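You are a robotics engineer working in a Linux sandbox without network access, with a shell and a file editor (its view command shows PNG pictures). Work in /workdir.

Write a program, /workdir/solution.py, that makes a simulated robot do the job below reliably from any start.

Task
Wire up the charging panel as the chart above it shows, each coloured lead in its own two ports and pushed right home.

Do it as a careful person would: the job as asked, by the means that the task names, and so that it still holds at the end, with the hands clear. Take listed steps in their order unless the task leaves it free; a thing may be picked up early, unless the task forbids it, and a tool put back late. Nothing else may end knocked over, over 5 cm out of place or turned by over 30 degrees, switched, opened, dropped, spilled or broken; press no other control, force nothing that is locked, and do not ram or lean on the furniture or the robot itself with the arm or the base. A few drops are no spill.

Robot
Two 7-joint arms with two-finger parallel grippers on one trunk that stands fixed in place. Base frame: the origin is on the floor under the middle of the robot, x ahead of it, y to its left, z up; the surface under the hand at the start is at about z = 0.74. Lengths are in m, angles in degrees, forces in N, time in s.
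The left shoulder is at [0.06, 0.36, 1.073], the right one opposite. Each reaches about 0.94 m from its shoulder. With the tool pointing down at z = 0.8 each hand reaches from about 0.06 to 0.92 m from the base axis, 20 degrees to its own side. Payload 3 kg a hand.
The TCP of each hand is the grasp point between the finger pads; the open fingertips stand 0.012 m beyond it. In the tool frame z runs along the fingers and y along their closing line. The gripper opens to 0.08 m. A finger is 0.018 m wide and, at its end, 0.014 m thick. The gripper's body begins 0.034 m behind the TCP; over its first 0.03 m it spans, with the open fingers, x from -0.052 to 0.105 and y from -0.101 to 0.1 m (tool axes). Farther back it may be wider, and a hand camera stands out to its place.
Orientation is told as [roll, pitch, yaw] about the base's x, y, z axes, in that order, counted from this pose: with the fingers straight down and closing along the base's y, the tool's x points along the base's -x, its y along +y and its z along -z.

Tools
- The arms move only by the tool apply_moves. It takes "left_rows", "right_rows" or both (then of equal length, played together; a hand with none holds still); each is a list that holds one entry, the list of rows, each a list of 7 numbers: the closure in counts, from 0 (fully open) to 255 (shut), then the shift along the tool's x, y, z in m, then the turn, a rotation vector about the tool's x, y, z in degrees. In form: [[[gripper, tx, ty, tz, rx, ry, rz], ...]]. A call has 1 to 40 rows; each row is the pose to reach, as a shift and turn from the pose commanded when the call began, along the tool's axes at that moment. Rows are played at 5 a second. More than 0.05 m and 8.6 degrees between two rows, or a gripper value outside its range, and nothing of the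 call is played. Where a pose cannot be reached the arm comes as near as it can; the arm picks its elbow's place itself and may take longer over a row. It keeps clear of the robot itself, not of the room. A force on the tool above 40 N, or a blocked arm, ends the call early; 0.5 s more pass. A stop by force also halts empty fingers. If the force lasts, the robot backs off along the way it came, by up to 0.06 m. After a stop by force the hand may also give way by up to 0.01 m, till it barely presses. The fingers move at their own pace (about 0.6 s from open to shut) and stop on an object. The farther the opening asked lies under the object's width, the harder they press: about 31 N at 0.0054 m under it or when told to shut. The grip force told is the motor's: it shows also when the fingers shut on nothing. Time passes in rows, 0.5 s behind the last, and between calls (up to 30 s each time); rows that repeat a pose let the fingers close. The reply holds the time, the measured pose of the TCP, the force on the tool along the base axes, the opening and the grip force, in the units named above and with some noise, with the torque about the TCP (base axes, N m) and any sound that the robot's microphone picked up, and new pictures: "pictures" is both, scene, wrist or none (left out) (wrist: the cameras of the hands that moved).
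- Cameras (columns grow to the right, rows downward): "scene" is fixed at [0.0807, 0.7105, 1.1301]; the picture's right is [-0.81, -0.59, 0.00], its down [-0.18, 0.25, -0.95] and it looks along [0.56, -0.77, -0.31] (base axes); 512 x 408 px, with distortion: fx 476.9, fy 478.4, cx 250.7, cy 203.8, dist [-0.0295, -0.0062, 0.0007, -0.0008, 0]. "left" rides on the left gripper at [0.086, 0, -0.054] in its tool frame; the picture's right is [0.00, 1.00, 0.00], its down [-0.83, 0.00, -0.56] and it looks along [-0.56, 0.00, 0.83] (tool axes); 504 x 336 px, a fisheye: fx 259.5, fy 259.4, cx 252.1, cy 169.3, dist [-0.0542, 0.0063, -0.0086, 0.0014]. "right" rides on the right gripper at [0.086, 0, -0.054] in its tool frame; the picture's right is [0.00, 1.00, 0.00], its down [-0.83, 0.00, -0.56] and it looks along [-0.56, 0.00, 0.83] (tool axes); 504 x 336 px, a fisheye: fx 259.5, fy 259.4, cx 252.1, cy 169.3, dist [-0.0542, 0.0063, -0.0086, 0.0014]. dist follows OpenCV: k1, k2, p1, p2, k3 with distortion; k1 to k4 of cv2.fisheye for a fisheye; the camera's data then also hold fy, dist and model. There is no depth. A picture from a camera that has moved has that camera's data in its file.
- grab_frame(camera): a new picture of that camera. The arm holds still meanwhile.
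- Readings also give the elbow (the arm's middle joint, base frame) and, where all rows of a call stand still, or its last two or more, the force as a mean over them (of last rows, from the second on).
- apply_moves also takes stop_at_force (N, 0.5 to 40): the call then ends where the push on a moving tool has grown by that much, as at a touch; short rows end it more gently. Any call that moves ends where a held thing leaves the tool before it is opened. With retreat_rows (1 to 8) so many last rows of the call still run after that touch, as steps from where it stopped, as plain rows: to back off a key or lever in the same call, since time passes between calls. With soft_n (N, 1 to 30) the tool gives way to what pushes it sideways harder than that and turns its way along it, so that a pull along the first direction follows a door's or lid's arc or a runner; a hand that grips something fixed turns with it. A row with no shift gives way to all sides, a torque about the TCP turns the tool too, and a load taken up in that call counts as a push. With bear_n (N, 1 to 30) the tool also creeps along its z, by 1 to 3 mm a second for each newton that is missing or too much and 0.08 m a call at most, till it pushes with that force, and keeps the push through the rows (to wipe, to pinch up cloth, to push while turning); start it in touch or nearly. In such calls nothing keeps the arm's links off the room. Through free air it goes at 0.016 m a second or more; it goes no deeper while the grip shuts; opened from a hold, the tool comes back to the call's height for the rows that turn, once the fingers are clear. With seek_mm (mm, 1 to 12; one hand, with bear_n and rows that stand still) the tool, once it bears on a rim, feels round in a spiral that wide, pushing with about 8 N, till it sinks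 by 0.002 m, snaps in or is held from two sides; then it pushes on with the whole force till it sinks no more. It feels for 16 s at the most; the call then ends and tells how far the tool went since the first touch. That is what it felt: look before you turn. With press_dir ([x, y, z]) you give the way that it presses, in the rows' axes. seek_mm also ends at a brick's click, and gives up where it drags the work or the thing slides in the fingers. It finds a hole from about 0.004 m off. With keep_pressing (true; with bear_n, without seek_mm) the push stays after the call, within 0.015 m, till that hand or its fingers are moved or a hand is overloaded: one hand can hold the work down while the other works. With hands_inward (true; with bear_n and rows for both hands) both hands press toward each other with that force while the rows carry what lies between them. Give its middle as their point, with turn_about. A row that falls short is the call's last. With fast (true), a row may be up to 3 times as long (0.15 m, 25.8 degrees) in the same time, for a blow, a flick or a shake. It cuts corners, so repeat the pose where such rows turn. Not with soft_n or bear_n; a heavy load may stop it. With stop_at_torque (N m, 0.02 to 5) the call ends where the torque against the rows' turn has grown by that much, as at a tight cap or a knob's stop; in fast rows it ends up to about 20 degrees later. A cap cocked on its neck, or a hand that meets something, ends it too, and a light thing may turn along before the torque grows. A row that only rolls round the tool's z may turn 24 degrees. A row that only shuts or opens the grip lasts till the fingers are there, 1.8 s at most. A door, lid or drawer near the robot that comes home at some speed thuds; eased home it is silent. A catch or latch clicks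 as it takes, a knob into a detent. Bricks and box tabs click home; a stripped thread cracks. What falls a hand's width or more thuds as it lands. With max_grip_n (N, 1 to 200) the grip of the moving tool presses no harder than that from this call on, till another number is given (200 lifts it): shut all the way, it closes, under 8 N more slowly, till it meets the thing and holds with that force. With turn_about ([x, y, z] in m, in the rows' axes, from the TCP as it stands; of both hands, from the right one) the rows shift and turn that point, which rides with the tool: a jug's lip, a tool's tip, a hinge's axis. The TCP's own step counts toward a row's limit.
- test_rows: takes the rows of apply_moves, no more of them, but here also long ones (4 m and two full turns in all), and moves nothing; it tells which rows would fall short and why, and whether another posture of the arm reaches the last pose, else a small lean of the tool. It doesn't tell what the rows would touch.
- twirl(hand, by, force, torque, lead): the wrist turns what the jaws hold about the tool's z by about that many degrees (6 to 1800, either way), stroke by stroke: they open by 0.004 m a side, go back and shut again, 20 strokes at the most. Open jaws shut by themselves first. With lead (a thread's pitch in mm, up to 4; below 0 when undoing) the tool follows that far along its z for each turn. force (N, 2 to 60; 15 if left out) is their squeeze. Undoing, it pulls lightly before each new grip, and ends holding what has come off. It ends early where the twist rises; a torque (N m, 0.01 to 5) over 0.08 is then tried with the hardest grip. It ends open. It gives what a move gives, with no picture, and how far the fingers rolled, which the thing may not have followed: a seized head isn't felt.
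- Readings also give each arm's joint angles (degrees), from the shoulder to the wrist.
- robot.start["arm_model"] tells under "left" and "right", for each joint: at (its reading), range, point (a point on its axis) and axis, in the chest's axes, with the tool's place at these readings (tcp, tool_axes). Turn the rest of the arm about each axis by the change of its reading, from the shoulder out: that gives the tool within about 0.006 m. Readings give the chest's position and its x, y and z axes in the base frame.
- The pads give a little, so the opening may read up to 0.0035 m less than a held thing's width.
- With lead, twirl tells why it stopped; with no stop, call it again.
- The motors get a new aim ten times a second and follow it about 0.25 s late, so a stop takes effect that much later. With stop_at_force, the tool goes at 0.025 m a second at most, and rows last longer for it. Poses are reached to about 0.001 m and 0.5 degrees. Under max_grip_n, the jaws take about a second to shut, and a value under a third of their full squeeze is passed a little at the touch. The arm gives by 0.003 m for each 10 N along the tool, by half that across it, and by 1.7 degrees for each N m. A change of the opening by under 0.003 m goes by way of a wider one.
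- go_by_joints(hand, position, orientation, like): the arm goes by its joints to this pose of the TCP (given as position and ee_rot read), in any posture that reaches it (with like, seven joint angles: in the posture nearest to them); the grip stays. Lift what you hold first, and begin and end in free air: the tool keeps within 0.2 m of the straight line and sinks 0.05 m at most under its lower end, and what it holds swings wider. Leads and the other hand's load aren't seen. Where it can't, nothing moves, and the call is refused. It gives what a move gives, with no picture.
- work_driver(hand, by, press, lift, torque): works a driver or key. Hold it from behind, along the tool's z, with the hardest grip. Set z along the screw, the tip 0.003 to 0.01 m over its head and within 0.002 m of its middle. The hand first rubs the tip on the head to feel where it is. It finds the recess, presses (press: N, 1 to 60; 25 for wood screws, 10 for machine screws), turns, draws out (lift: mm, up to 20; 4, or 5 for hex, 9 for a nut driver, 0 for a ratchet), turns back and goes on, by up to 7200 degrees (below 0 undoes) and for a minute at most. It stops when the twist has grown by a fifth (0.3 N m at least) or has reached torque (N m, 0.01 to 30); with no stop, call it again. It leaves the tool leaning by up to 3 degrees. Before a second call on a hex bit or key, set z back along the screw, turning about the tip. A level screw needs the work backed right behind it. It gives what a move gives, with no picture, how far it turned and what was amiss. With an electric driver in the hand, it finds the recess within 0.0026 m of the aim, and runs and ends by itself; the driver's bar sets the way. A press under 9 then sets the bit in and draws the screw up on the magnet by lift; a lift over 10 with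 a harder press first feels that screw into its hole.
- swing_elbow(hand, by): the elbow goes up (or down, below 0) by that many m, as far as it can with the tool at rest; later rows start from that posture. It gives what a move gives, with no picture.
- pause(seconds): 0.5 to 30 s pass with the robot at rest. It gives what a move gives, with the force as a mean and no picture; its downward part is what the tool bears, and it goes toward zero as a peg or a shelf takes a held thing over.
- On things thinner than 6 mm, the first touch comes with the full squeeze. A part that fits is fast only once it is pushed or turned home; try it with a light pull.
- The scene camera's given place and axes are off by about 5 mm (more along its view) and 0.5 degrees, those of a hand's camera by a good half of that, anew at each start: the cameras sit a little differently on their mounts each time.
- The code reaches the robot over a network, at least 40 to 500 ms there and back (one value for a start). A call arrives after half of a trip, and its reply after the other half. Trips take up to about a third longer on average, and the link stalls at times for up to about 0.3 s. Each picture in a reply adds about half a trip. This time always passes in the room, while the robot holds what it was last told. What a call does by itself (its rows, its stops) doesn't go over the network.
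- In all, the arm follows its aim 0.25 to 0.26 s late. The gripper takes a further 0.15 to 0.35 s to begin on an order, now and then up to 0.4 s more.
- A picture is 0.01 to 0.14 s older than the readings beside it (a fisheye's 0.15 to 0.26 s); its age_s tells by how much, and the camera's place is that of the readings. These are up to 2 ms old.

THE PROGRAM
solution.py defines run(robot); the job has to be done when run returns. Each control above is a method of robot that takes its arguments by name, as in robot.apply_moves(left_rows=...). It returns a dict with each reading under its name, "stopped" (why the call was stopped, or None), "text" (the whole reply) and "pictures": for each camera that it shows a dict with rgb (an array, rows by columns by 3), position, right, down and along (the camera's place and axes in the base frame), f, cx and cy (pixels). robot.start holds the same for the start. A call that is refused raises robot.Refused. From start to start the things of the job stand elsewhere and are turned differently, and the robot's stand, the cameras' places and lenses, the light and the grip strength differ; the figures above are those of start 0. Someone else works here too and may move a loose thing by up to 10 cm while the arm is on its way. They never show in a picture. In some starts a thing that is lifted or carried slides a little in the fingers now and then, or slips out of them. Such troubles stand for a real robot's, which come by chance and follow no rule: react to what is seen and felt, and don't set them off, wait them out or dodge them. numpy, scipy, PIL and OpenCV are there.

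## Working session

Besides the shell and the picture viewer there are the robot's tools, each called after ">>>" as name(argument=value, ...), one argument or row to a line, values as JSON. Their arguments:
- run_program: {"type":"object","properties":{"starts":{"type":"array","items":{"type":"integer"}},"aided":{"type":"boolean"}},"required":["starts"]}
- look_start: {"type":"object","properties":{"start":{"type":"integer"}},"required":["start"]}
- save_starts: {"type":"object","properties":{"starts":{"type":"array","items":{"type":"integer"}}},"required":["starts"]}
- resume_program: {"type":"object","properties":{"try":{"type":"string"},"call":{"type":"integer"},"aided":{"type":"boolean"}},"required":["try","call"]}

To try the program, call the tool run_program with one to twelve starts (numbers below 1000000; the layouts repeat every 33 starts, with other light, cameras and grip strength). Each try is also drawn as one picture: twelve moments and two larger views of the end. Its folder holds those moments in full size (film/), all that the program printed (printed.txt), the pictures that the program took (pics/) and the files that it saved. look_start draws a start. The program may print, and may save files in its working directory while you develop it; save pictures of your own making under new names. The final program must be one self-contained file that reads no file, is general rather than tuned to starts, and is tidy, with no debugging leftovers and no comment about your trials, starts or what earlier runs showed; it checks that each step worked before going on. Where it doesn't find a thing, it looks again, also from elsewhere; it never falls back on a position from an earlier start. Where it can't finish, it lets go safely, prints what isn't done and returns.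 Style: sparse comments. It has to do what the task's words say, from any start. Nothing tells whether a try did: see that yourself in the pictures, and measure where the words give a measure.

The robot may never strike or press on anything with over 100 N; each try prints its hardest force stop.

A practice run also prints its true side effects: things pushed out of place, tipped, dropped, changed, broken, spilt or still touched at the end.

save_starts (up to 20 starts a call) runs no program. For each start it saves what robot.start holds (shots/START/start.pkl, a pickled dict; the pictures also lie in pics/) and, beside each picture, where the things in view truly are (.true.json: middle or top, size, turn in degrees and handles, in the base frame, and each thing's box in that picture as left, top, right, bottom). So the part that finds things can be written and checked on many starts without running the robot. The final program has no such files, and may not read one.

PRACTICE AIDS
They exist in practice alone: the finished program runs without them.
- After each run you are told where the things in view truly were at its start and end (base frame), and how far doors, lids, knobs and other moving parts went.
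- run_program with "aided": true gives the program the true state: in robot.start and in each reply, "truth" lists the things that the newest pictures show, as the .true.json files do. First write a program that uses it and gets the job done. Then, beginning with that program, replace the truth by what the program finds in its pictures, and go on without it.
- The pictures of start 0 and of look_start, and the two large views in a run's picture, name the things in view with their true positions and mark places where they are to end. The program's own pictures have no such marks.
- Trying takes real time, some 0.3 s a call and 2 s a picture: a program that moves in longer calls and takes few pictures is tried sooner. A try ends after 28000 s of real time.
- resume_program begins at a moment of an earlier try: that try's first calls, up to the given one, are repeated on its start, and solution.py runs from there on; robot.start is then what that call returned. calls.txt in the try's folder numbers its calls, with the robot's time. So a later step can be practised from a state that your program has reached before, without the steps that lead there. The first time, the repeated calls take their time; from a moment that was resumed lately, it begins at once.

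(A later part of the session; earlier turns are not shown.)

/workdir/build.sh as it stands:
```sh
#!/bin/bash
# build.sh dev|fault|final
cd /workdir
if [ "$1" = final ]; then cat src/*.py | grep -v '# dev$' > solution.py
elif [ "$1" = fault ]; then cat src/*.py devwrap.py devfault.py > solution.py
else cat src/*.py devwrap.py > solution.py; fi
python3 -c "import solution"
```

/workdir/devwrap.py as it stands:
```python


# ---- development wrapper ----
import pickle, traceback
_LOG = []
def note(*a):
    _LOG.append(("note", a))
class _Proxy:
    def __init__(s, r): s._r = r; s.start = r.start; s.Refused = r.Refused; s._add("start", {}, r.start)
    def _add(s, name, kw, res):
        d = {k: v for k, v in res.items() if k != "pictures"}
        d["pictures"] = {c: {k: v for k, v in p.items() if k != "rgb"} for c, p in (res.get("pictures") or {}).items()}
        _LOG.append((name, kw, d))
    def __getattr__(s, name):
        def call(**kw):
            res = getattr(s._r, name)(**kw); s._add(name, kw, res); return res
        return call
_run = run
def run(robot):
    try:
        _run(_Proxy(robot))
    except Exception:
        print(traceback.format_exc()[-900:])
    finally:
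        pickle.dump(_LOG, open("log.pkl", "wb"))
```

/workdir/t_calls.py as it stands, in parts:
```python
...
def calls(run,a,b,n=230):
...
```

>>> run_program(
  starts=[396052,396812,397572,398332,399092,399852,400613,401373,402133,402894,403654,404385],
  aided=false,
)

```text
start 396052: the program ran to its end; ended at 608 s after 255 calls; force stops 0; side effects: none; picture: runs/022_start396052/film.png
truly, at the start (base frame, m): red patch lead middle [0.61, -0.13, 0.745]; red banana plug middle [0.715, -0.095, 0.747], turned 87.0 degrees; red banana plug middle [0.71, -0.175, 0.747], turned 87.0 degrees; yellow patch lead middle [0.559, 0.162, 0.743]; yellow banana plug middle [0.703, 0.243, 0.747], turned 91.0 degrees; yellow banana plug middle [0.706, 0.087, 0.747], turned 91.0 degrees; blue patch lead middle [0.638, -0.063, 0.743]; blue banana plug middle [0.712, 0.02, 0.747], turned 116.0 degrees; blue banana plug middle [0.748, -0.052, 0.747], turned 117.0 degrees; black patch lead middle [0.51, -0.263, 0.743]; black banana plug middle [0.674, -0.239, 0.747], turned 70.0 degrees; black banana plug middle [0.621, -0.386, 0.747], turned 70.0 degrees; wet cell middle [0.6, -0.553, 0.792], turned -94.0 degrees; swivel hook middle [0.555, 0.395, 0.767], turned -90.0 degrees; wire guard middle [0.66, 0.39, 0.783], turned 90.0 degrees; wet cell middle [0.705, -0.552, 0.792], turned -88.0 degrees
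truly, at the end (base frame, m): red patch lead middle [0.692, 0.099, 0.776]; red banana plug middle [0.793, 0.153, 0.786], turned 90.0 degrees; red banana plug middle [0.793, 0.044, 0.786], turned 91.0 degrees; yellow patch lead middle [0.679, 0.034, 0.76]; yellow banana plug middle [0.793, 0.211, 0.786], turned 90.0 degrees; yellow banana plug middle [0.793, -0.143, 0.786], turned 90.0 degrees; blue patch lead middle [0.691, -0.255, 0.776]; blue banana plug middle [0.793, -0.201, 0.786], turned 90.0 degrees; blue banana plug middle [0.793, -0.308, 0.786], turned 90.0 degrees; black patch lead middle [0.679, -0.19, 0.759]; black banana plug middle [0.793, -0.013, 0.786], turned 90.0 degrees; black banana plug middle [0.792, -0.366, 0.786], turned 90.0 degrees; wet cell middle [0.6, -0.637, 0.792], turned -87.0 degrees; wet cell middle [0.6, -0.553, 0.792], turned -94.0 degrees; dry cell middle [0.59, 0.79, 0.765], turned -65.0 degrees; wet cell middle [0.705, -0.637, 0.792], turned 86.0 degrees
All four leads are in their ports and pushed home.

start 396812: the program ran to its end; ended at 699 s after 292 calls; force stops 0; side effects: none; picture: runs/022_start396812/film.png
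truly, at the start (base frame, m): red patch lead middle [0.582, -0.147, 0.743]; red banana plug middle [0.66, -0.068, 0.747], turned 114.0 degrees; red banana plug middle [0.692, -0.142, 0.747], turned 114.0 degrees; yellow patch lead middle [0.559, 0.229, 0.743]; yellow banana plug middle [0.719, 0.273, 0.747], turned 77.0 degrees; yellow banana plug middle [0.683, 0.121, 0.747], turned 77.0 degrees; blue patch lead middle [0.603, 0.071, 0.743]; blue banana plug middle [0.713, 0.073, 0.747], turned 70.0 degrees; blue banana plug middle [0.686, -0.002, 0.747], turned 70.0 degrees; black patch lead middle [0.581, -0.349, 0.743]; black banana plug middle [0.663, -0.205, 0.747], turned 122.0 degrees; black banana plug middle [0.746, -0.337, 0.747], turned 122.0 degrees; swivel hook middle [0.555, 0.445, 0.767], turned -90.0 degrees
truly, at the end (base frame, m): red patch lead middle [0.691, 0.149, 0.777]; red banana plug middle [0.793, 0.203, 0.786], turned 90.0 degrees; red banana plug middle [0.793, 0.094, 0.786], turned 91.0 degrees; yellow patch lead middle [0.681, 0.083, 0.759]; yellow banana plug middle [0.793, 0.261, 0.786], turned 90.0 degrees; yellow banana plug middle [0.793, -0.093, 0.786], turned 90.0 degrees; blue patch lead middle [0.692, -0.205, 0.775]; blue banana plug middle [0.793, -0.152, 0.786], turned 90.0 degrees; blue banana plug middle [0.793, -0.259, 0.786], turned 90.0 degrees; black patch lead middle [0.679, -0.14, 0.76]; black banana plug middle [0.793, 0.037, 0.786], turned 90.0 degrees; black banana plug middle [0.793, -0.317, 0.786], turned 90.0 degrees; wet cell middle [0.6, -0.587, 0.792], turned -87.0 degrees; bulb middle [0.56, 0.55, 0.773], turned 90.0 degrees; wet cell middle [0.6, -0.503, 0.792], turned -94.0 degrees; wet cell middle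 [0.705, -0.587, 0.792], turned 86.0 degrees
A step failed and will be planned afresh: there is no way to take hold of the red lead.
All four leads are in their ports and pushed home.

start 397572: the program ran to its end; ended at 631 s after 274 calls; force stops 0; side effects: none; picture: runs/022_start397572/film.png
truly, at the start (base frame, m): red patch lead middle [0.597, -0.099, 0.743]; red banana plug middle [0.704, -0.071, 0.747], turned 84.0 degrees; red banana plug middle [0.695, -0.15, 0.747], turned 84.0 degrees; yellow patch lead middle [0.572, 0.202, 0.743]; yellow banana plug middle [0.718, 0.281, 0.747], turned 90.0 degrees; yellow banana plug middle [0.718, 0.125, 0.747], turned 90.0 degrees; blue patch lead middle [0.608, 0.056, 0.743]; blue banana plug middle [0.719, 0.063, 0.747], turned 72.0 degrees; blue banana plug middle [0.694, -0.014, 0.747], turned 72.0 degrees; black patch lead middle [0.574, -0.3, 0.743]; black banana plug middle [0.724, -0.227, 0.747], turned 88.0 degrees; black banana plug middle [0.717, -0.383, 0.747], turned 88.0 degrees; wire guard middle [0.66, 0.44, 0.783], turned 90.0 degrees; swivel hook middle [0.555, 0.445, 0.767], turned -90.0 degrees; wet cell middle [0.6, -0.503, 0.792], turned -94.0 degrees
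truly, at the end (base frame, m): red patch lead middle [0.692, 0.149, 0.775]; red banana plug middle [0.793, 0.203, 0.786], turned 90.0 degrees; red banana plug middle [0.793, 0.094, 0.786], turned 90.0 degrees; yellow patch lead middle [0.679, 0.084, 0.76]; yellow banana plug middle [0.793, 0.261, 0.786], turned 90.0 degrees; yellow banana plug middle [0.793, -0.093, 0.786], turned 90.0 degrees; blue patch lead middle [0.692, -0.205, 0.775]; blue banana plug middle [0.793, -0.151, 0.786], turned 90.0 degrees; blue banana plug middle [0.793, -0.259, 0.786], turned 90.0 degrees; black patch lead middle [0.68, -0.141, 0.759]; black banana plug middle [0.793, 0.037, 0.786], turned 90.0 degrees; black banana plug middle [0.793, -0.316, 0.786], turned 90.0 degrees; wet cell middle [0.6, -0.587, 0.792], turned -87.0 degrees; bulb middle [0.56, 0.55, 0.773], turned 90.0 degrees; wet cell middle [0.6, -0.503, 0.792], turned -94.0 degrees; wet cell middle [0.705, -0.587, 0.792], turned 86.0 degrees
All four leads are in their ports and pushed home.

start 398332: the program ran to its end; ended at 676 s after 273 calls; force stops 0; side effects: none; picture: runs/022_start398332/film.png
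truly, at the start (base frame, m): red patch lead middle [0.583, -0.166, 0.743]; red banana plug middle [0.676, -0.133, 0.747], turned 85.0 degrees; red banana plug middle [0.695, -0.197, 0.747], turned 89.0 degrees; yellow patch lead middle [0.542, 0.113, 0.743]; yellow banana plug middle [0.678, 0.207, 0.747], turned 97.0 degrees; yellow banana plug middle [0.697, 0.052, 0.747], turned 97.0 degrees; blue patch lead middle [0.622, -0.056, 0.743]; blue banana plug middle [0.715, -0.001, 0.747], turned 100.0 degrees; blue banana plug middle [0.732, -0.078, 0.747], turned 96.0 degrees; black patch lead middle [0.584, -0.386, 0.743]; black banana plug middle [0.708, -0.275, 0.747], turned 104.0 degrees; black banana plug middle [0.745, -0.427, 0.747], turned 104.0 degrees; wire guard middle [0.66, 0.39, 0.783], turned 90.0 degrees; wet cell middle [0.6, -0.552, 0.792], turned -94.0 degrees; swivel hook middle [0.555, 0.395, 0.767], turned -90.0 degrees; wet cell middle [0.705, -0.552, 0.792], turned -88.0 degrees
truly, at the end (base frame, m): red patch lead middle [0.692, 0.1, 0.776]; red banana plug middle [0.793, 0.154, 0.786], turned 90.0 degrees; red banana plug middle [0.793, 0.045, 0.786], turned 90.0 degrees; yellow patch lead middle [0.679, 0.035, 0.76]; yellow banana plug middle [0.793, 0.212, 0.786], turned 90.0 degrees; yellow banana plug middle [0.793, -0.143, 0.786], turned 90.0 degrees; blue patch lead middle [0.692, -0.255, 0.774]; blue banana plug middle [0.793, -0.201, 0.786], turned 90.0 degrees; blue banana plug middle [0.793, -0.308, 0.786], turned 90.0 degrees; black patch lead middle [0.68, -0.191, 0.758]; black banana plug middle [0.793, -0.013, 0.786], turned 90.0 degrees; black banana plug middle [0.793, -0.366, 0.786], turned 90.0 degrees; wet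 cell middle [0.6, -0.637, 0.792], turned -87.0 degrees; wet cell middle [0.6, -0.552, 0.792], turned -94.0 degrees; dry cell middle [0.59, 0.79, 0.765], turned -65.0 degrees; wet cell middle [0.705, -0.637, 0.792], turned 86.0 degrees
All four leads are in their ports and pushed home.

start 399092: the program ran to its end; ended at 589 s after 252 calls; force stops 1, the hardest at 40 N; side effects: none; picture: runs/022_start399092/film.png
truly, at the start (base frame, m): red patch lead middle [0.63, -0.017, 0.743]; red banana plug middle [0.727, 0.036, 0.747], turned 97.0 degrees; red banana plug middle [0.737, -0.044, 0.747], turned 97.0 degrees; yellow patch lead middle [0.539, 0.243, 0.743]; yellow banana plug middle [0.659, 0.356, 0.747], turned 105.0 degrees; yellow banana plug middle [0.7, 0.206, 0.747], turned 105.0 degrees; blue patch lead middle [0.644, 0.11, 0.743]; blue banana plug middle [0.743, 0.159, 0.747], turned 95.0 degrees; blue banana plug middle [0.75, 0.079, 0.747], turned 95.0 degrees; black patch lead middle [0.52, -0.243, 0.743]; black banana plug middle [0.611, -0.104, 0.747], turned 119.0 degrees; black banana plug middle [0.686, -0.241, 0.747], turned 119.0 degrees; swivel hook middle [0.555, 0.545, 0.767], turned -90.0 degrees
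truly, at the end (base frame, m): red patch lead middle [0.692, 0.25, 0.777]; red banana plug middle [0.793, 0.304, 0.786], turned 90.0 degrees; red banana plug middle [0.793, 0.195, 0.786], turned 90.0 degrees; yellow patch lead middle [0.68, 0.184, 0.76]; yellow banana plug middle [0.793, 0.361, 0.786], turned 90.0 degrees; yellow banana plug middle [0.793, 0.006, 0.786], turned 90.0 degrees; blue patch lead middle [0.692, -0.105, 0.776]; blue banana plug middle [0.793, -0.051, 0.786], turned 90.0 degrees; blue banana plug middle [0.793, -0.158, 0.786], turned 90.0 degrees; black patch lead middle [0.679, -0.04, 0.759]; black banana plug middle [0.793, 0.136, 0.786], turned 90.0 degrees; black banana plug middle [0.793, -0.216, 0.786], turned 90.0 degrees; bulb middle [0.56, 0.65, 0.773], turned 90.0 degrees; swivel hook middle [0.555, 0.545, 0.767], turned -90.0 degrees; blue cell carrier middle [0.695, -0.723, 0.812], turned -90.0 degrees; wet cell middle [0.6, -0.487, 0.792], turned -87.0 degrees
All four leads are in their ports and pushed home.

start 399852: the program ran to its end; ended at 669 s after 292 calls; force stops 0; side effects: none; picture: runs/022_start399852/film.png
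truly, at the start (base frame, m): red patch lead middle [0.515, 0.045, 0.743]; red banana plug middle [0.617, 0.087, 0.747], turned 91.0 degrees; red banana plug middle [0.619, 0.007, 0.747], turned 91.0 degrees; yellow patch lead middle [0.528, 0.288, 0.743]; yellow banana plug middle [0.694, 0.284, 0.747], turned 60.0 degrees; yellow banana plug middle [0.617, 0.148, 0.747], turned 60.0 degrees; blue patch lead middle [0.589, 0.141, 0.743]; blue banana plug middle [0.682, 0.2, 0.747], turned 101.0 degrees; blue banana plug middle [0.698, 0.122, 0.747], turned 101.0 degrees; black patch lead middle [0.451, -0.276, 0.743]; black banana plug middle [0.556, -0.147, 0.747], turned 112.0 degrees; black banana plug middle [0.615, -0.291, 0.747], turned 112.0 degrees; wire guard middle [0.61, 0.49, 0.783], turned 90.0 degrees; swivel hook middle [0.505, 0.495, 0.767], turned -90.0 degrees; lamp globe middle [0.675, 0.575, 0.774], turned 90.0 degrees; wet cell middle [0.655, -0.452, 0.792], turned -88.0 degrees
truly, at the end (base frame, m): red patch lead middle [0.642, 0.2, 0.776]; red banana plug middle [0.743, 0.253, 0.786], turned 90.0 degrees; red banana plug middle [0.743, 0.144, 0.786], turned 90.0 degrees; yellow patch lead middle [0.63, 0.134, 0.76]; yellow banana plug middle [0.743, 0.311, 0.786], turned 90.0 degrees; yellow banana plug middle [0.743, -0.044, 0.786], turned 90.0 degrees; blue patch lead middle [0.642, -0.156, 0.775]; blue banana plug middle [0.743, -0.102, 0.786], turned 90.0 degrees; blue banana plug middle [0.743, -0.208, 0.786], turned 90.0 degrees; black patch lead middle [0.629, -0.091, 0.759]; black banana plug middle [0.743, 0.086, 0.786], turned 90.0 degrees; black banana plug middle [0.743, -0.266, 0.786], turned 90.0 degrees; bulb middle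 [0.51, 0.6, 0.773], turned 90.0 degrees; wet cell middle [0.55, -0.537, 0.792], turned -87.0 degrees; blue cell carrier middle [0.645, -0.773, 0.812], turned -90.0 degrees; wet cell middle [0.655, -0.537, 0.792], turned 86.0 degrees
A step failed and will be planned afresh: the arm cannot take the yellow plug to its port from here.
All four leads are in their ports and pushed home.

start 400613: the program ran to its end; ended at 663 s after 271 calls; force stops 0; side effects: none; picture: runs/022_start400613/film.png
truly, at the start (base frame, m): red patch lead middle [0.575, -0.013, 0.743]; red banana plug middle [0.674, 0.038, 0.747], turned 96.0 degrees; red banana plug middle [0.682, -0.042, 0.747], turned 96.0 degrees; yellow patch lead middle [0.589, 0.379, 0.743]; yellow banana plug middle [0.751, 0.413, 0.747], turned 74.0 degrees; yellow banana plug middle [0.707, 0.263, 0.747], turned 74.0 degrees; blue patch lead middle [0.614, 0.076, 0.743]; blue banana plug middle [0.679, 0.161, 0.747], turned 126.0 degrees; blue banana plug middle [0.726, 0.096, 0.747], turned 126.0 degrees; black patch lead middle [0.539, -0.146, 0.743]; black banana plug middle [0.692, -0.083, 0.747], turned 84.0 degrees; black banana plug middle [0.677, -0.238, 0.747], turned 84.0 degrees; wet cell middle [0.6, -0.402, 0.792], turned -94.0 degrees; wet cell middle [0.705, -0.402, 0.792], turned -88.0 degrees
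truly, at the end (base frame, m): red patch lead middle [0.692, 0.25, 0.776]; red banana plug middle [0.793, 0.304, 0.786], turned 90.0 degrees; red banana plug middle [0.793, 0.195, 0.786], turned 90.0 degrees; yellow patch lead middle [0.68, 0.185, 0.76]; yellow banana plug middle [0.793, 0.362, 0.786], turned 90.0 degrees; yellow banana plug middle [0.793, 0.007, 0.786], turned 90.0 degrees; blue patch lead middle [0.693, -0.098, 0.773]; blue banana plug middle [0.793, -0.051, 0.786], turned 90.0 degrees; blue banana plug middle [0.793, -0.158, 0.786], turned 90.0 degrees; black patch lead middle [0.679, -0.04, 0.759]; black banana plug middle [0.793, 0.137, 0.786], turned 90.0 degrees; black banana plug middle [0.793, -0.216, 0.786], turned 90.0 degrees; bulb middle [0.56, 0.65, 0.773], turned 90.0 degrees; swivel hook middle [0.555, 0.545, 0.767], turned -90.0 degrees; blue cell carrier middle [0.695, -0.722, 0.812], turned -90.0 degrees; lamp globe middle [0.725, 0.625, 0.774], turned 90.0 degrees
All four leads are in their ports and pushed home.

start 401373: the program ran to its end; ended at 711 s after 271 calls; force stops 0; side effects: none; picture: runs/022_start401373/film.png
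truly, at the start (base frame, m): red patch lead middle [0.636, -0.119, 0.743]; red banana plug middle [0.739, -0.077, 0.747], turned 91.0 degrees; red banana plug middle [0.74, -0.157, 0.747], turned 91.0 degrees; yellow patch lead middle [0.554, 0.185, 0.744]; yellow banana plug middle [0.684, 0.289, 0.747], turned 101.0 degrees; yellow banana plug middle [0.712, 0.134, 0.747], turned 99.0 degrees; blue patch lead middle [0.602, 0.081, 0.743]; blue banana plug middle [0.713, 0.08, 0.747], turned 69.0 degrees; blue banana plug middle [0.683, 0.006, 0.747], turned 68.0 degrees; black patch lead middle [0.567, -0.233, 0.743]; black banana plug middle [0.662, -0.097, 0.748], turned 117.0 degrees; black banana plug middle [0.732, -0.237, 0.747], turned 117.0 degrees; swivel hook middle [0.555, 0.445, 0.767], turned -90.0 degrees; wire guard middle [0.66, 0.44, 0.783], turned 90.0 degrees
truly, at the end (base frame, m): red patch lead middle [0.692, 0.149, 0.776]; red banana plug middle [0.793, 0.203, 0.786], turned 90.0 degrees; red banana plug middle [0.793, 0.094, 0.786], turned 90.0 degrees; yellow patch lead middle [0.679, 0.084, 0.76]; yellow banana plug middle [0.793, 0.261, 0.786], turned 90.0 degrees; yellow banana plug middle [0.793, -0.093, 0.786], turned 89.0 degrees; blue patch lead middle [0.692, -0.205, 0.776]; blue banana plug middle [0.793, -0.151, 0.786], turned 89.0 degrees; blue banana plug middle [0.793, -0.258, 0.786], turned 90.0 degrees; black patch lead middle [0.679, -0.14, 0.759]; black banana plug middle [0.793, 0.036, 0.786], turned 90.0 degrees; black banana plug middle [0.793, -0.316, 0.786], turned 90.0 degrees; wet cell middle [0.6, -0.587, 0.792], turned -87.0 degrees; bulb middle [0.56, 0.55, 0.773], turned 90.0 degrees; wet cell middle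 [0.6, -0.503, 0.792], turned -94.0 degrees; wet cell middle [0.705, -0.587, 0.792], turned 86.0 degrees
All four leads are in their ports and pushed home.

start 402133: the program ran to its end; ended at 879 s after 346 calls; force stops 0; side effects: none; picture: runs/022_start402133/film.png
truly, at the start (base frame, m): red patch lead middle [0.477, 0.123, 0.743]; red banana plug middle [0.587, 0.128, 0.747], turned 72.0 degrees; red banana plug middle [0.562, 0.052, 0.747], turned 72.0 degrees; yellow patch lead middle [0.503, 0.282, 0.743]; yellow banana plug middle [0.646, 0.366, 0.747], turned 92.0 degrees; yellow banana plug middle [0.652, 0.211, 0.747], turned 92.0 degrees; blue patch lead middle [0.577, 0.041, 0.743]; blue banana plug middle [0.675, 0.093, 0.747], turned 97.0 degrees; blue banana plug middle [0.684, 0.013, 0.747], turned 97.0 degrees; black patch lead middle [0.464, -0.18, 0.743]; black banana plug middle [0.607, -0.096, 0.747], turned 92.0 degrees; black banana plug middle [0.613, -0.252, 0.747], turned 92.0 degrees; wet cell middle [0.655, -0.402, 0.792], turned -88.0 degrees; wet cell middle [0.55, -0.402, 0.792], turned -94.0 degrees; wet cell middle [0.76, -0.402, 0.792], turned 94.0 degrees
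truly, at the end (base frame, m): red patch lead middle [0.646, 0.249, 0.763]; red banana plug middle [0.743, 0.304, 0.786], turned 90.0 degrees; red banana plug middle [0.743, 0.195, 0.786], turned 90.0 degrees; yellow patch lead middle [0.63, 0.184, 0.759]; yellow banana plug middle [0.743, 0.362, 0.786], turned 90.0 degrees; yellow banana plug middle [0.743, 0.007, 0.786], turned 90.0 degrees; blue patch lead middle [0.643, -0.105, 0.771]; blue banana plug middle [0.743, -0.051, 0.786], turned 90.0 degrees; blue banana plug middle [0.743, -0.158, 0.786], turned 90.0 degrees; black patch lead middle [0.629, -0.04, 0.76]; black banana plug middle [0.743, 0.137, 0.786], turned 90.0 degrees; black banana plug middle [0.743, -0.216, 0.786], turned 90.0 degrees; bulb middle [0.51, 0.65, 0.773], turned 90.0 degrees; lamp globe middle [0.675, 0.625, 0.774], turned 90.0 degrees; blue cell carrier middle [0.645, -0.722, 0.812], turned -90.0 degrees; wire guard middle [0.61, 0.54, 0.783], turned 90.0 degrees
A step failed and will be planned afresh: the red plug is not where it was.
A step failed and will be planned afresh: the red plug is not where it was.
A step failed and will be planned afresh: there is no plug in the port.
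All four leads are in their ports and pushed home.

start 402894: the program ran to its end; ended at 690 s after 270 calls; force stops 0; side effects: none; picture: runs/022_start402894/film.png
truly, at the start (base frame, m): red patch lead middle [0.502, 0.044, 0.743]; red banana plug middle [0.576, 0.124, 0.747], turned 116.0 degrees; red banana plug middle [0.614, 0.053, 0.747], turned 113.0 degrees; yellow patch lead middle [0.549, 0.352, 0.743]; yellow banana plug middle [0.697, 0.427, 0.747], turned 89.0 degrees; yellow banana plug middle [0.693, 0.271, 0.747], turned 89.0 degrees; blue patch lead middle [0.575, 0.113, 0.743]; blue banana plug middle [0.656, 0.165, 0.747], turned 115.0 degrees; blue banana plug middle [0.69, 0.092, 0.747], turned 115.0 degrees; black patch lead middle [0.528, -0.017, 0.744]; black banana plug middle [0.695, -0.027, 0.747], turned 58.0 degrees; black banana plug middle [0.611, -0.159, 0.747], turned 57.0 degrees; wet cell middle [0.655, -0.402, 0.792], turned -88.0 degrees; wet cell middle [0.55, -0.402, 0.792], turned -94.0 degrees; wet cell middle [0.76, -0.402, 0.792], turned 94.0 degrees; wire guard middle [0.61, 0.54, 0.783], turned 90.0 degrees
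truly, at the end (base frame, m): red patch lead middle [0.642, 0.25, 0.772]; red banana plug middle [0.743, 0.304, 0.786], turned 90.0 degrees; red banana plug middle [0.743, 0.195, 0.786], turned 90.0 degrees; yellow patch lead middle [0.63, 0.184, 0.76]; yellow banana plug middle [0.743, 0.362, 0.786], turned 90.0 degrees; yellow banana plug middle [0.743, 0.007, 0.786], turned 90.0 degrees; blue patch lead middle [0.649, -0.083, 0.769]; blue banana plug middle [0.743, -0.051, 0.786], turned 90.0 degrees; blue banana plug middle [0.743, -0.158, 0.786], turned 90.0 degrees; black patch lead middle [0.629, -0.04, 0.76]; black banana plug middle [0.743, 0.137, 0.786], turned 90.0 degrees; black banana plug middle [0.743, -0.216, 0.786], turned 90.0 degrees; bulb middle [0.51, 0.65, 0.773], turned 90.0 degrees; lamp globe middle [0.675, 0.625, 0.774], turned 90.0 degrees; blue cell carrier middle [0.645, -0.722, 0.812], turned -90.0 degrees; wire guard middle [0.61, 0.54, 0.783], turned 90.0 degrees
All four leads are in their ports and pushed home.

start 403654: the program ran to its end; ended at 582 s after 258 calls; force stops 0; side effects: none; picture: runs/022_start403654/film.png
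truly, at the start (base frame, m): red patch lead middle [0.519, -0.164, 0.743]; red banana plug middle [0.62, -0.119, 0.747], turned 93.0 degrees; red banana plug middle [0.624, -0.199, 0.747], turned 93.0 degrees; yellow patch lead middle [0.538, 0.157, 0.743]; yellow banana plug middle [0.671, 0.255, 0.747], turned 98.0 degrees; yellow banana plug middle [0.694, 0.101, 0.747], turned 98.0 degrees; blue patch lead middle [0.562, -0.009, 0.743]; blue banana plug middle [0.67, 0.015, 0.747], turned 81.0 degrees; blue banana plug middle [0.658, -0.064, 0.747], turned 81.0 degrees; black patch lead middle [0.526, -0.366, 0.743]; black banana plug middle [0.649, -0.255, 0.747], turned 104.0 degrees; black banana plug middle [0.687, -0.406, 0.747], turned 104.0 degrees; wire guard middle [0.61, 0.39, 0.783], turned 90.0 degrees; wet cell middle [0.55, -0.553, 0.792], turned -94.0 degrees; swivel hook middle [0.505, 0.395, 0.767], turned -90.0 degrees; wet cell middle [0.655, -0.552, 0.792], turned -88.0 degrees
truly, at the end (base frame, m): red patch lead middle [0.642, 0.099, 0.774]; red banana plug middle [0.743, 0.153, 0.786], turned 90.0 degrees; red banana plug middle [0.743, 0.044, 0.786], turned 90.0 degrees; yellow patch lead middle [0.629, 0.034, 0.76]; yellow banana plug middle [0.743, 0.211, 0.786], turned 90.0 degrees; yellow banana plug middle [0.743, -0.143, 0.786], turned 90.0 degrees; blue patch lead middle [0.642, -0.255, 0.776]; blue banana plug middle [0.743, -0.201, 0.786], turned 90.0 degrees; blue banana plug middle [0.743, -0.308, 0.786], turned 90.0 degrees; black patch lead middle [0.629, -0.19, 0.759]; black banana plug middle [0.743, -0.013, 0.786], turned 90.0 degrees; black banana plug middle [0.743, -0.366, 0.786], turned 90.0 degrees; wet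 cell middle [0.55, -0.637, 0.792], turned -87.0 degrees; wet cell middle [0.655, -0.637, 0.792], turned 86.0 degrees; wet cell middle [0.55, -0.553, 0.792], turned -94.0 degrees; lamp handle middle [0.68, 0.71, 0.794], turned -78.0 degrees
All four leads are in their ports and pushed home.

start 404385: the program ran to its end; ended at 710 s after 287 calls; force stops 0; side effects: none; picture: runs/022_start404385/film.png
truly, at the start (base frame, m): red patch lead middle [0.618, -0.177, 0.743]; red banana plug middle [0.672, -0.081, 0.747], turned 130.0 degrees; red banana plug middle [0.723, -0.143, 0.747], turned 130.0 degrees; yellow patch lead middle [0.577, 0.259, 0.743]; yellow banana plug middle [0.74, 0.286, 0.747], turned 71.0 degrees; yellow banana plug middle [0.69, 0.139, 0.747], turned 71.0 degrees; blue patch lead middle [0.616, 0.057, 0.743]; blue banana plug middle [0.725, 0.077, 0.747], turned 79.0 degrees; blue banana plug middle [0.71, -0.002, 0.747], turned 79.0 degrees; black patch lead middle [0.539, -0.33, 0.743]; black banana plug middle [0.659, -0.216, 0.747], turned 105.0 degrees; black banana plug middle [0.7, -0.366, 0.747], turned 105.0 degrees; wire guard middle [0.66, 0.44, 0.783], turned 90.0 degrees; swivel hook middle [0.555, 0.445, 0.767], turned -90.0 degrees; lamp globe middle [0.725, 0.525, 0.774], turned 90.0 degrees; wet cell middle [0.6, -0.503, 0.792], turned -94.0 degrees
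truly, at the end (base frame, m): red patch lead middle [0.692, 0.151, 0.777]; red banana plug middle [0.793, 0.203, 0.786], turned 90.0 degrees; red banana plug middle [0.793, 0.094, 0.786], turned 90.0 degrees; yellow patch lead middle [0.68, 0.084, 0.759]; yellow banana plug middle [0.793, 0.261, 0.786], turned 90.0 degrees; yellow banana plug middle [0.793, -0.093, 0.786], turned 90.0 degrees; blue patch lead middle [0.692, -0.205, 0.776]; blue banana plug middle [0.793, -0.151, 0.786], turned 90.0 degrees; blue banana plug middle [0.793, -0.258, 0.786], turned 90.0 degrees; black patch lead middle [0.679, -0.14, 0.76]; black banana plug middle [0.793, 0.037, 0.786], turned 90.0 degrees; black banana plug middle [0.793, -0.316, 0.786], turned 90.0 degrees; wet cell middle [0.6, -0.587, 0.792], turned -87.0 degrees; bulb middle [0.56, 0.55, 0.773], turned 90.0 degrees; wet cell middle [0.6, -0.503, 0.792], turned -94.0 degrees; wet cell middle [0.705, -0.587, 0.792], turned 86.0 degrees
All four leads are in their ports and pushed home.
```

```bash
cd /workdir && cp solution.py final_022.py && ls runs/022_start399092 && grep -v "apply_moves$\|test_rows$" runs/022_start399092/calls.txt | head; cat runs/022_start399092/printed.txt; cat runs/022_start402133/printed.txt; ls runs/022_start402133/pics | wc -l
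```

```text
calls.txt
film
film.png
pics
printed.txt
solution.py
All four leads are in their ports and pushed home.
A step failed and will be planned afresh: the red plug is not where it was.
A step failed and will be planned afresh: the red plug is not where it was.
A step failed and will be planned afresh: there is no plug in the port.
All four leads are in their ports and pushed home.
254
```

View /workdir/runs/022_start402133/film.png

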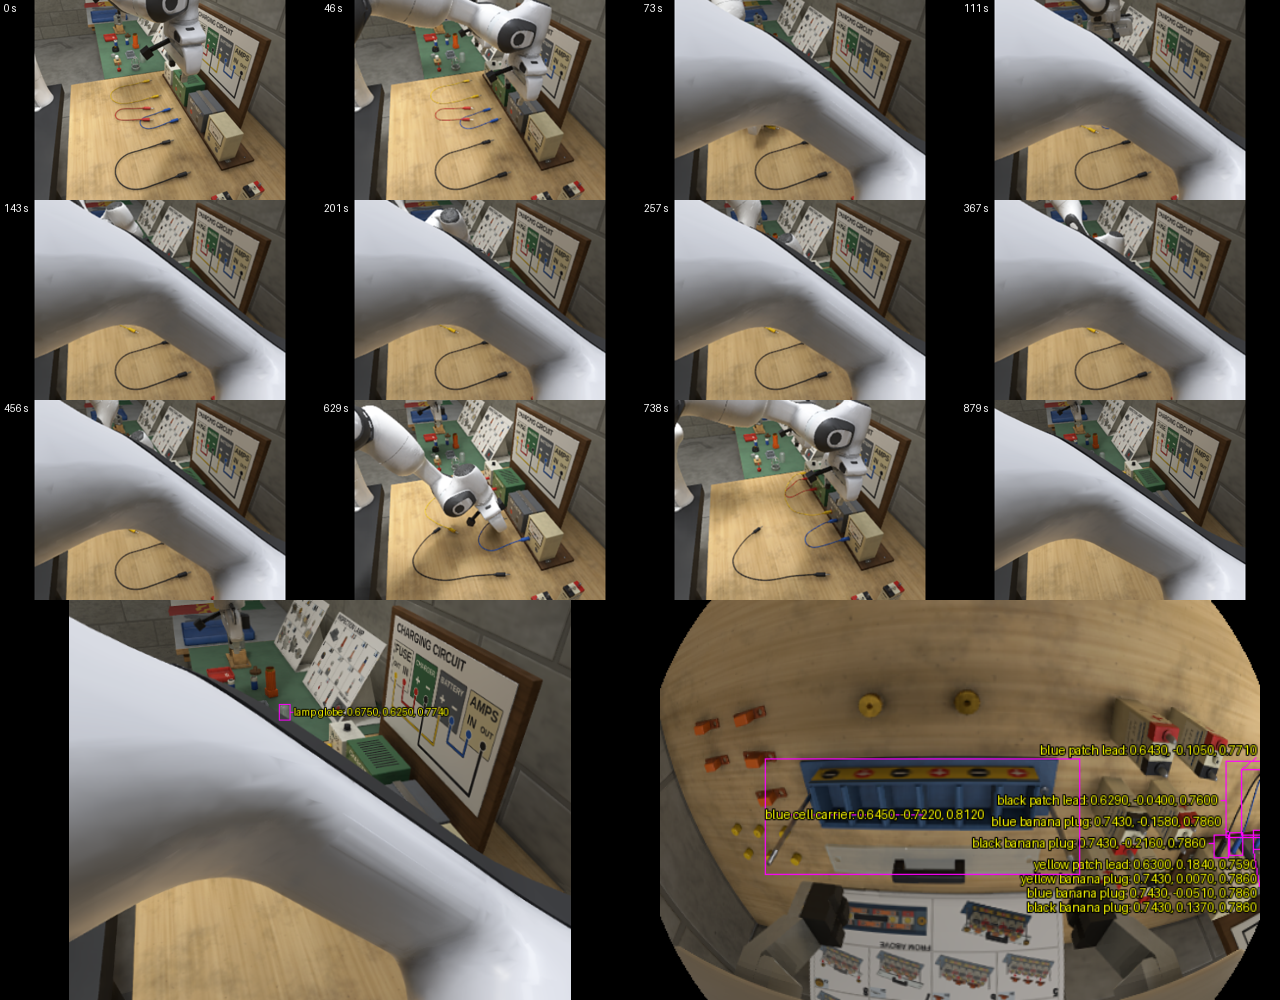

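```bash
cd /workdir && ./build.sh dev
```

```text
(no output)
```

>>> run_program(
  starts=[399092,402133,396812,396052],
  aided=false,
)

```text
start 399092: the program ran to its end; ended at 630 s after 272 calls; force stops 0; side effects: none; picture: runs/023_start399092/film.png
truly, at the start (base frame, m): red patch lead middle [0.63, -0.017, 0.743]; red banana plug middle [0.727, 0.036, 0.747], turned 97.0 degrees; red banana plug middle [0.737, -0.044, 0.747], turned 97.0 degrees; yellow patch lead middle [0.539, 0.243, 0.743]; yellow banana plug middle [0.659, 0.356, 0.747], turned 105.0 degrees; yellow banana plug middle [0.7, 0.206, 0.747], turned 105.0 degrees; blue patch lead middle [0.644, 0.11, 0.743]; blue banana plug middle [0.743, 0.159, 0.747], turned 95.0 degrees; blue banana plug middle [0.75, 0.079, 0.747], turned 95.0 degrees; black patch lead middle [0.52, -0.243, 0.743]; black banana plug middle [0.611, -0.104, 0.747], turned 119.0 degrees; black banana plug middle [0.686, -0.241, 0.747], turned 119.0 degrees; swivel hook middle [0.555, 0.545, 0.767], turned -90.0 degrees
truly, at the end (base frame, m): red patch lead middle [0.692, 0.249, 0.776]; red banana plug middle [0.793, 0.303, 0.786], turned 90.0 degrees; red banana plug middle [0.793, 0.194, 0.786], turned 91.0 degrees; yellow patch lead middle [0.68, 0.184, 0.759]; yellow banana plug middle [0.793, 0.361, 0.786], turned 90.0 degrees; yellow banana plug middle [0.793, 0.006, 0.786], turned 90.0 degrees; blue patch lead middle [0.691, -0.105, 0.777]; blue banana plug middle [0.793, -0.051, 0.786], turned 90.0 degrees; blue banana plug middle [0.793, -0.158, 0.786], turned 90.0 degrees; black patch lead middle [0.679, -0.041, 0.76]; black banana plug middle [0.793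, 0.136, 0.786], turned 90.0 degrees; black banana plug middle [0.793, -0.216, 0.786], turned 90.0 degrees; bulb middle [0.56, 0.65, 0.773], turned 90.0 degrees; swivel hook middle [0.555, 0.545, 0.767], turned -90.0 degrees; blue cell carrier middle [0.695, -0.723, 0.812], turned -90.0 degrees; lamp globe middle [0.725, 0.625, 0.774], turned 90.0 degrees
All four leads are in their ports and pushed home.

start 402133: the program ran to its end; ended at 598 s after 257 calls; force stops 0; side effects: none; picture: runs/023_start402133/film.png
truly, at the start (base frame, m): red patch lead middle [0.477, 0.123, 0.743]; red banana plug middle [0.587, 0.128, 0.747], turned 72.0 degrees; red banana plug middle [0.562, 0.052, 0.747], turned 72.0 degrees; yellow patch lead middle [0.503, 0.282, 0.743]; yellow banana plug middle [0.646, 0.366, 0.747], turned 92.0 degrees; yellow banana plug middle [0.652, 0.211, 0.747], turned 92.0 degrees; blue patch lead middle [0.577, 0.041, 0.743]; blue banana plug middle [0.675, 0.093, 0.747], turned 97.0 degrees; blue banana plug middle [0.684, 0.013, 0.747], turned 97.0 degrees; black patch lead middle [0.464, -0.18, 0.743]; black banana plug middle [0.607, -0.096, 0.747], turned 92.0 degrees; black banana plug middle [0.613, -0.252, 0.747], turned 92.0 degrees; wet cell middle [0.655, -0.402, 0.792], turned -88.0 degrees; wet cell middle [0.55, -0.402, 0.792], turned -94.0 degrees; wet cell middle [0.76, -0.402, 0.792], turned 94.0 degrees
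truly, at the end (base frame, m): red patch lead middle [0.642, 0.25, 0.774]; red banana plug middle [0.743, 0.304, 0.786], turned 90.0 degrees; red banana plug middle [0.743, 0.195, 0.786], turned 90.0 degrees; yellow patch lead middle [0.63, 0.184, 0.759]; yellow banana plug middle [0.743, 0.362, 0.786], turned 90.0 degrees; yellow banana plug middle [0.743, 0.007, 0.786], turned 90.0 degrees; blue patch lead middle [0.642, -0.105, 0.774]; blue banana plug middle [0.743, -0.051, 0.786], turned 89.0 degrees; blue banana plug middle [0.743, -0.158, 0.786], turned 90.0 degrees; black patch lead middle [0.629, -0.041, 0.76]; black banana plug middle [0.743, 0.137, 0.786], turned 91.0 degrees; black banana plug middle [0.743, -0.216, 0.786], turned 90.0 degrees; bulb middle [0.51, 0.65, 0.773], turned 90.0 degrees; lamp globe middle [0.675, 0.625, 0.774], turned 90.0 degrees; blue cell carrier middle [0.645, -0.722, 0.812], turned -90.0 degrees; wire guard middle [0.61, 0.54, 0.783], turned 90.0 degrees
All four leads are in their ports and pushed home.

start 396812: the program ran to its end; ended at 619 s after 252 calls; force stops 0; side effects: none; picture: runs/023_start396812/film.png
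truly, at the start (base frame, m): red patch lead middle [0.582, -0.147, 0.743]; red banana plug middle [0.66, -0.068, 0.747], turned 114.0 degrees; red banana plug middle [0.692, -0.142, 0.747], turned 114.0 degrees; yellow patch lead middle [0.559, 0.229, 0.743]; yellow banana plug middle [0.719, 0.273, 0.747], turned 77.0 degrees; yellow banana plug middle [0.683, 0.121, 0.747], turned 77.0 degrees; blue patch lead middle [0.603, 0.071, 0.743]; blue banana plug middle [0.713, 0.073, 0.747], turned 70.0 degrees; blue banana plug middle [0.686, -0.002, 0.747], turned 70.0 degrees; black patch lead middle [0.581, -0.349, 0.743]; black banana plug middle [0.663, -0.205, 0.747], turned 122.0 degrees; black banana plug middle [0.746, -0.337, 0.747], turned 122.0 degrees; swivel hook middle [0.555, 0.445, 0.767], turned -90.0 degrees
truly, at the end (base frame, m): red patch lead middle [0.691, 0.15, 0.778]; red banana plug middle [0.793, 0.203, 0.786], turned 90.0 degrees; red banana plug middle [0.793, 0.094, 0.786], turned 90.0 degrees; yellow patch lead middle [0.68, 0.083, 0.759]; yellow banana plug middle [0.793, 0.261, 0.786], turned 90.0 degrees; yellow banana plug middle [0.793, -0.093, 0.786], turned 89.0 degrees; blue patch lead middle [0.692, -0.205, 0.776]; blue banana plug middle [0.793, -0.151, 0.786], turned 90.0 degrees; blue banana plug middle [0.793, -0.258, 0.786], turned 90.0 degrees; black patch lead middle [0.679, -0.14, 0.76]; black banana plug middle [0.793, 0.037, 0.786], turned 90.0 degrees; black banana plug middle [0.793, -0.316, 0.786], turned 90.0 degrees; wet cell middle [0.6, -0.587, 0.792], turned -87.0 degrees; bulb middle [0.56, 0.55, 0.773], turned 90.0 degrees; wet cell middle [0.6, -0.503, 0.792], turned -94.0 degrees; wet cell middle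 [0.705, -0.587, 0.792], turned 86.0 degrees
All four leads are in their ports and pushed home.

start 396052: the program ran to its end; ended at 580 s after 254 calls; force stops 0; side effects: none; picture: runs/023_start396052/film.png
truly, at the start (base frame, m): red patch lead middle [0.61, -0.13, 0.745]; red banana plug middle [0.715, -0.095, 0.747], turned 87.0 degrees; red banana plug middle [0.71, -0.175, 0.747], turned 87.0 degrees; yellow patch lead middle [0.559, 0.162, 0.743]; yellow banana plug middle [0.703, 0.243, 0.747], turned 91.0 degrees; yellow banana plug middle [0.706, 0.087, 0.747], turned 91.0 degrees; blue patch lead middle [0.638, -0.063, 0.743]; blue banana plug middle [0.712, 0.02, 0.747], turned 116.0 degrees; blue banana plug middle [0.748, -0.052, 0.747], turned 117.0 degrees; black patch lead middle [0.51, -0.263, 0.743]; black banana plug middle [0.674, -0.239, 0.747], turned 70.0 degrees; black banana plug middle [0.621, -0.386, 0.747], turned 70.0 degrees; wet cell middle [0.6, -0.553, 0.792], turned -94.0 degrees; swivel hook middle [0.555, 0.395, 0.767], turned -90.0 degrees; wire guard middle [0.66, 0.39, 0.783], turned 90.0 degrees; wet cell middle [0.705, -0.552, 0.792], turned -88.0 degrees
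truly, at the end (base frame, m): red patch lead middle [0.692, 0.099, 0.776]; red banana plug middle [0.793, 0.153, 0.786], turned 90.0 degrees; red banana plug middle [0.793, 0.044, 0.786], turned 91.0 degrees; yellow patch lead middle [0.679, 0.034, 0.76]; yellow banana plug middle [0.793, 0.211, 0.786], turned 90.0 degrees; yellow banana plug middle [0.793, -0.143, 0.786], turned 90.0 degrees; blue patch lead middle [0.691, -0.255, 0.776]; blue banana plug middle [0.793, -0.201, 0.786], turned 90.0 degrees; blue banana plug middle [0.793, -0.309, 0.786], turned 90.0 degrees; black patch lead middle [0.679, -0.19, 0.759]; black banana plug middle [0.793, -0.013, 0.786], turned 90.0 degrees; black banana plug middle [0.793, -0.366, 0.786], turned 90.0 degrees; wet cell middle [0.6, -0.637, 0.792], turned -87.0 degrees; wet cell middle [0.6, -0.553, 0.792], turned -94.0 degrees; dry cell middle [0.59, 0.79, 0.765], turned -65.0 degrees; wet cell middle [0.705, -0.637, 0.792], turned 86.0 degrees
All four leads are in their ports and pushed home.
```

```bash
cd /workdir && ls runs/022_start402133/pics | head -12; cat runs/022_start402133/pics/005_left.json; python3 - <<'EOF'
import re
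for r in ('022_start399092',):
    T=[(int(l.split()[0]),float(l.split()[1]),l.split()[3]) for l in open(f'runs/{r}/calls.txt')]
    print(' '.join(f"{i}:{t-p:.1f}{'' if n=='apply_moves' else n[0]}" for (i,t,n),(_,p,_) in zip(T[1:],T)))
EOF
```

```text
000_left.json
000_left.png
000_right.json
000_right.png
000_scene.json
000_scene.png
001_left.json
001_left.png
001_right.json
001_right.png
002_left.json
002_left.png
{"position": [0.5279, 0.2977, 0.8978], "right": [0.3777, 0.9259, -0.0013], "down": [0.5174, -0.2099, 0.8296], "along": [0.7679, -0.3141, -0.5583], "f": 259.5, "cx": 252.1, "cy": 169.3, "fy": 259.4, "dist": [-0.0542, 0.0063, -0.0086, 0.0014], "model": "fisheye", "age_s": 0.229}2:3.8 3:2.6 4:2.5 5:4.6 6:2.5 7:2.1 8:7.3 9:5.1 10:2.2 11:3.0 12:1.4 13:1.3 14:1.2 15:1.6 16:3.9 17:2.1 18:6.8 19:0.3t 20:0.1t 21:3.0 22:1.6 23:1.5 24:1.6 25:1.4 26:1.8 27:3.4 28:1.4 29:1.3 30:1.6 31:1.2 32:1.6 33:4.4 34:2.1 35:6.7 36:0.2t 37:4.5 38:2.2 39:1.6 40:1.5 41:1.7 42:1.4 43:1.9 44:6.8 45:5.0 46:1.2 47:1.4 48:1.2 49:1.6 50:4.4 51:2.1 52:7.3 53:0.1t 54:2.6 55:1.6 56:1.5 57:1.5 58:1.5 59:1.8 60:1.8 61:0.1t 62:1.8 63:1.6 64:1.0 65:6.4 66:1.6 67:2.5 68:1.2 69:1.4 70:5.1 71:2.1 72:7.3 73:0.1t 74:3.2 75:1.6 76:1.4 77:1.5 78:1.4 79:1.8 80:1.8 81:0.1t 82:2.6 83:1.6 84:1.0 85:5.1 86:1.6 87:2.6 88:1.2 89:1.4 90:5.2 91:2.1 92:6.6 93:0.2t 94:0.0t 95:4.0 96:2.1 97:1.6 98:1.4 99:2.0 100:1.2 101:1.0 102:1.8 103:3.2 104:1.2 105:1.4 106:1.5 107:1.2 108:1.6 109:3.8 110:2.1 111:7.0 112:0.2t 113:5.0 114:2.1 115:1.6 116:1.4 117:1.8 118:1.0 119:1.8 120:6.2 121:5.0 122:1.2 123:1.6 124:1.2 125:1.6 126:3.8 127:2.1 128:6.9 129:0.1t 130:4.0 131:2.4 132:1.4 133:1.5 134:1.5 135:1.6 136:1.2 137:1.8 138:0.1t 139:1.8 140:1.6 141:1.0 142:6.6 143:1.6 144:1.8 145:1.2 146:1.3 147:3.9 148:2.0 149:5.9 150:0.1t 151:3.6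 152:1.6 153:1.5 154:1.6 155:1.5 156:2.2 157:1.8 158:0.1t 159:2.8 160:1.6 161:1.0 162:8.1 163:1.6 164:2.3 165:1.2 166:1.3 167:3.8 168:2.9 169:5.8 170:0.1t 171:3.7 172:2.4 173:1.4 174:1.5 175:1.5 176:1.8 177:1.8 178:0.1t 179:2.0 180:1.6 181:1.0 182:6.1 183:1.6 184:2.3 185:1.2 186:2.1 187:3.8 188:2.1 189:5.6 190:0.1t 191:4.0 192:1.4 193:1.5 194:1.5 195:1.4 196:2.0 197:1.8 198:0.1t 199:3.0 200:1.6 201:1.0 202:5.4 203:1.6 204:2.4 205:1.2 206:1.4 207:4.6 208:2.0 209:5.8 210:0.2t 211:2.4 212:1.4 213:1.4 214:1.5 215:1.5 216:2.0 217:1.8 218:0.1t 219:2.1 220:1.6 221:1.0 222:7.0 223:1.6 224:2.3 225:1.2 226:1.5 227:4.4 228:2.1 229:5.3 230:0.1t 231:4.4 232:1.2 233:1.5 234:1.5 235:1.4 236:2.0 237:1.8 238:0.1t 239:3.9 240:2.4 241:1.0 242:5.5 243:1.6 244:2.4 245:1.2 246:1.4 247:5.4 248:2.1 249:6.2 250:4.5 251:2.1 252:5.9
```

```bash
cd /workdir && cat > solution.py <<'EOF'
def run(robot):
    print(robot.start.get("stopped"))
    print("\n".join(l for l in robot.start["text"].splitlines() if not l.startswith(("left", "chest"))))
EOF
```

```text
(no output)
```

>>> resume_program(
  try="022_start399092",
  call=144,
)

```text
start 399092: the program ran to its end; ended at 338 s after 0 calls; force stops 0; side effects: none; picture: runs/024_start399092/film.png
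truly, at the start (base frame, m): red patch lead middle [0.63, -0.017, 0.743]; red banana plug middle [0.727, 0.036, 0.747], turned 97.0 degrees; red banana plug middle [0.737, -0.044, 0.747], turned 97.0 degrees; yellow patch lead middle [0.539, 0.243, 0.743]; yellow banana plug middle [0.659, 0.356, 0.747], turned 105.0 degrees; yellow banana plug middle [0.7, 0.206, 0.747], turned 105.0 degrees; blue patch lead middle [0.644, 0.11, 0.743]; blue banana plug middle [0.743, 0.159, 0.747], turned 95.0 degrees; blue banana plug middle [0.75, 0.079, 0.747], turned 95.0 degrees; black patch lead middle [0.52, -0.243, 0.743]; black banana plug middle [0.611, -0.104, 0.747], turned 119.0 degrees; black banana plug middle [0.686, -0.241, 0.747], turned 119.0 degrees; swivel hook middle [0.555, 0.545, 0.767], turned -90.0 degrees
truly, at the end (base frame, m): red patch lead middle [0.692, 0.25, 0.777]; red banana plug middle [0.793, 0.304, 0.786], turned 90.0 degrees; red banana plug middle [0.793, 0.195, 0.786], turned 90.0 degrees; yellow patch lead middle [0.489, 0.205, 0.743]; yellow banana plug middle [0.658, 0.356, 0.748], turned 114.0 degrees; yellow banana plug middle [0.578, 0.045, 0.748], turned 72.0 degrees; blue patch lead middle [0.663, -0.149, 0.759]; blue banana plug middle [0.705, -0.05, 0.748], turned 126.0 degrees; blue banana plug middle [0.793, -0.158, 0.786], turned 90.0 degrees; black patch lead middle [0.535, -0.129, 0.743]; black banana plug middle [0.657, 0.016, 0.748], turned 109.0 degrees; black banana plug middle [0.69, -0.248, 0.748], turned 84.0 degrees; bulb middle [0.56, 0.65, 0.773], turned 90.0 degrees; wet cell middle [0.81, -0.402, 0.792], turned 94.0 degrees; wet cell middle [0.705, -0.402, 0.792], turned -88.0 degrees; swivel hook middle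 [0.555, 0.545, 0.767], turned -90.0 degrees
None
time_s: 338.4
right_position: [0.7741, -0.158, 0.7938]
right_ee_rot: [-0.3, -27.1, -0.3]
right_wrist_force: [-0.6, -1.4, -0.5]
right_mean force: [-2.12, -0.57, 0.51]
right_wrist_torque: [0.01, -0.03, 0.02]
right_width: 0.0277
right_gripper_force: 0.0
right_joint angles: [32.7, 51.2, -17.0, 97.1, 12.6, 8.3, 13.0]
right_elbow: [0.3233, -0.2216, 1.2092]
right joints allow a turn about the tool's z of: [140.0, -270.0]
```

>>> resume_program(
  try="022_start399092",
  call=252,
)

```text
start 399092: the program ran to its end; ended at 614 s after 0 calls; force stops 1, the hardest at 40 N; side effects: none; picture: runs/025_start399092/film.png
truly, at the start (base frame, m): red patch lead middle [0.63, -0.017, 0.743]; red banana plug middle [0.727, 0.036, 0.747], turned 97.0 degrees; red banana plug middle [0.737, -0.044, 0.747], turned 97.0 degrees; yellow patch lead middle [0.539, 0.243, 0.743]; yellow banana plug middle [0.659, 0.356, 0.747], turned 105.0 degrees; yellow banana plug middle [0.7, 0.206, 0.747], turned 105.0 degrees; blue patch lead middle [0.644, 0.11, 0.743]; blue banana plug middle [0.743, 0.159, 0.747], turned 95.0 degrees; blue banana plug middle [0.75, 0.079, 0.747], turned 95.0 degrees; black patch lead middle [0.52, -0.243, 0.743]; black banana plug middle [0.611, -0.104, 0.747], turned 119.0 degrees; black banana plug middle [0.686, -0.241, 0.747], turned 119.0 degrees; swivel hook middle [0.555, 0.545, 0.767], turned -90.0 degrees
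truly, at the end (base frame, m): red patch lead middle [0.692, 0.25, 0.777]; red banana plug middle [0.793, 0.304, 0.786], turned 90.0 degrees; red banana plug middle [0.793, 0.195, 0.786], turned 90.0 degrees; yellow patch lead middle [0.664, 0.2, 0.753]; yellow banana plug middle [0.793, 0.361, 0.786], turned 90.0 degrees; yellow banana plug middle [0.772, 0.004, 0.748], turned 66.0 degrees; blue patch lead middle [0.692, -0.105, 0.775]; blue banana plug middle [0.793, -0.051, 0.786], turned 89.0 degrees; blue banana plug middle [0.793, -0.158, 0.786], turned 90.0 degrees; black patch lead middle [0.679, -0.04, 0.757]; black banana plug middle [0.791, 0.136, 0.786], turned 90.0 degrees; black banana plug middle [0.793, -0.216, 0.786], turned 90.0 degrees; bulb middle [0.56, 0.65, 0.773], turned 90.0 degrees; swivel hook middle [0.555, 0.545, 0.767], turned -90.0 degrees; blue cell carrier middle [0.695, -0.723, 0.812], turned -90.0 degrees; wet cell middle [0.6, -0.487, 0.792], turned -87.0 degrees
None
time_s: 614.2
right_position: [0.535, -0.6773, 1.0034]
right_ee_rot: [-0.1, -0.9, -0.7]
right_wrist_force: [-0.6, 0.5, 0.3]
right_wrist_torque: [-0.04, -0.01, -0.01]
right_width: 0.0801
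right_gripper_force: 0.0
right_joint angles: [-4.7, 8.9, -30.0, 119.3, 6.2, 52.3, -37.4]
right_elbow: [0.1762, -0.4112, 1.376]
right joints allow a turn about the tool's z of: [160.0, -170.0]
stops so far: 1, the hardest at 40 N
```

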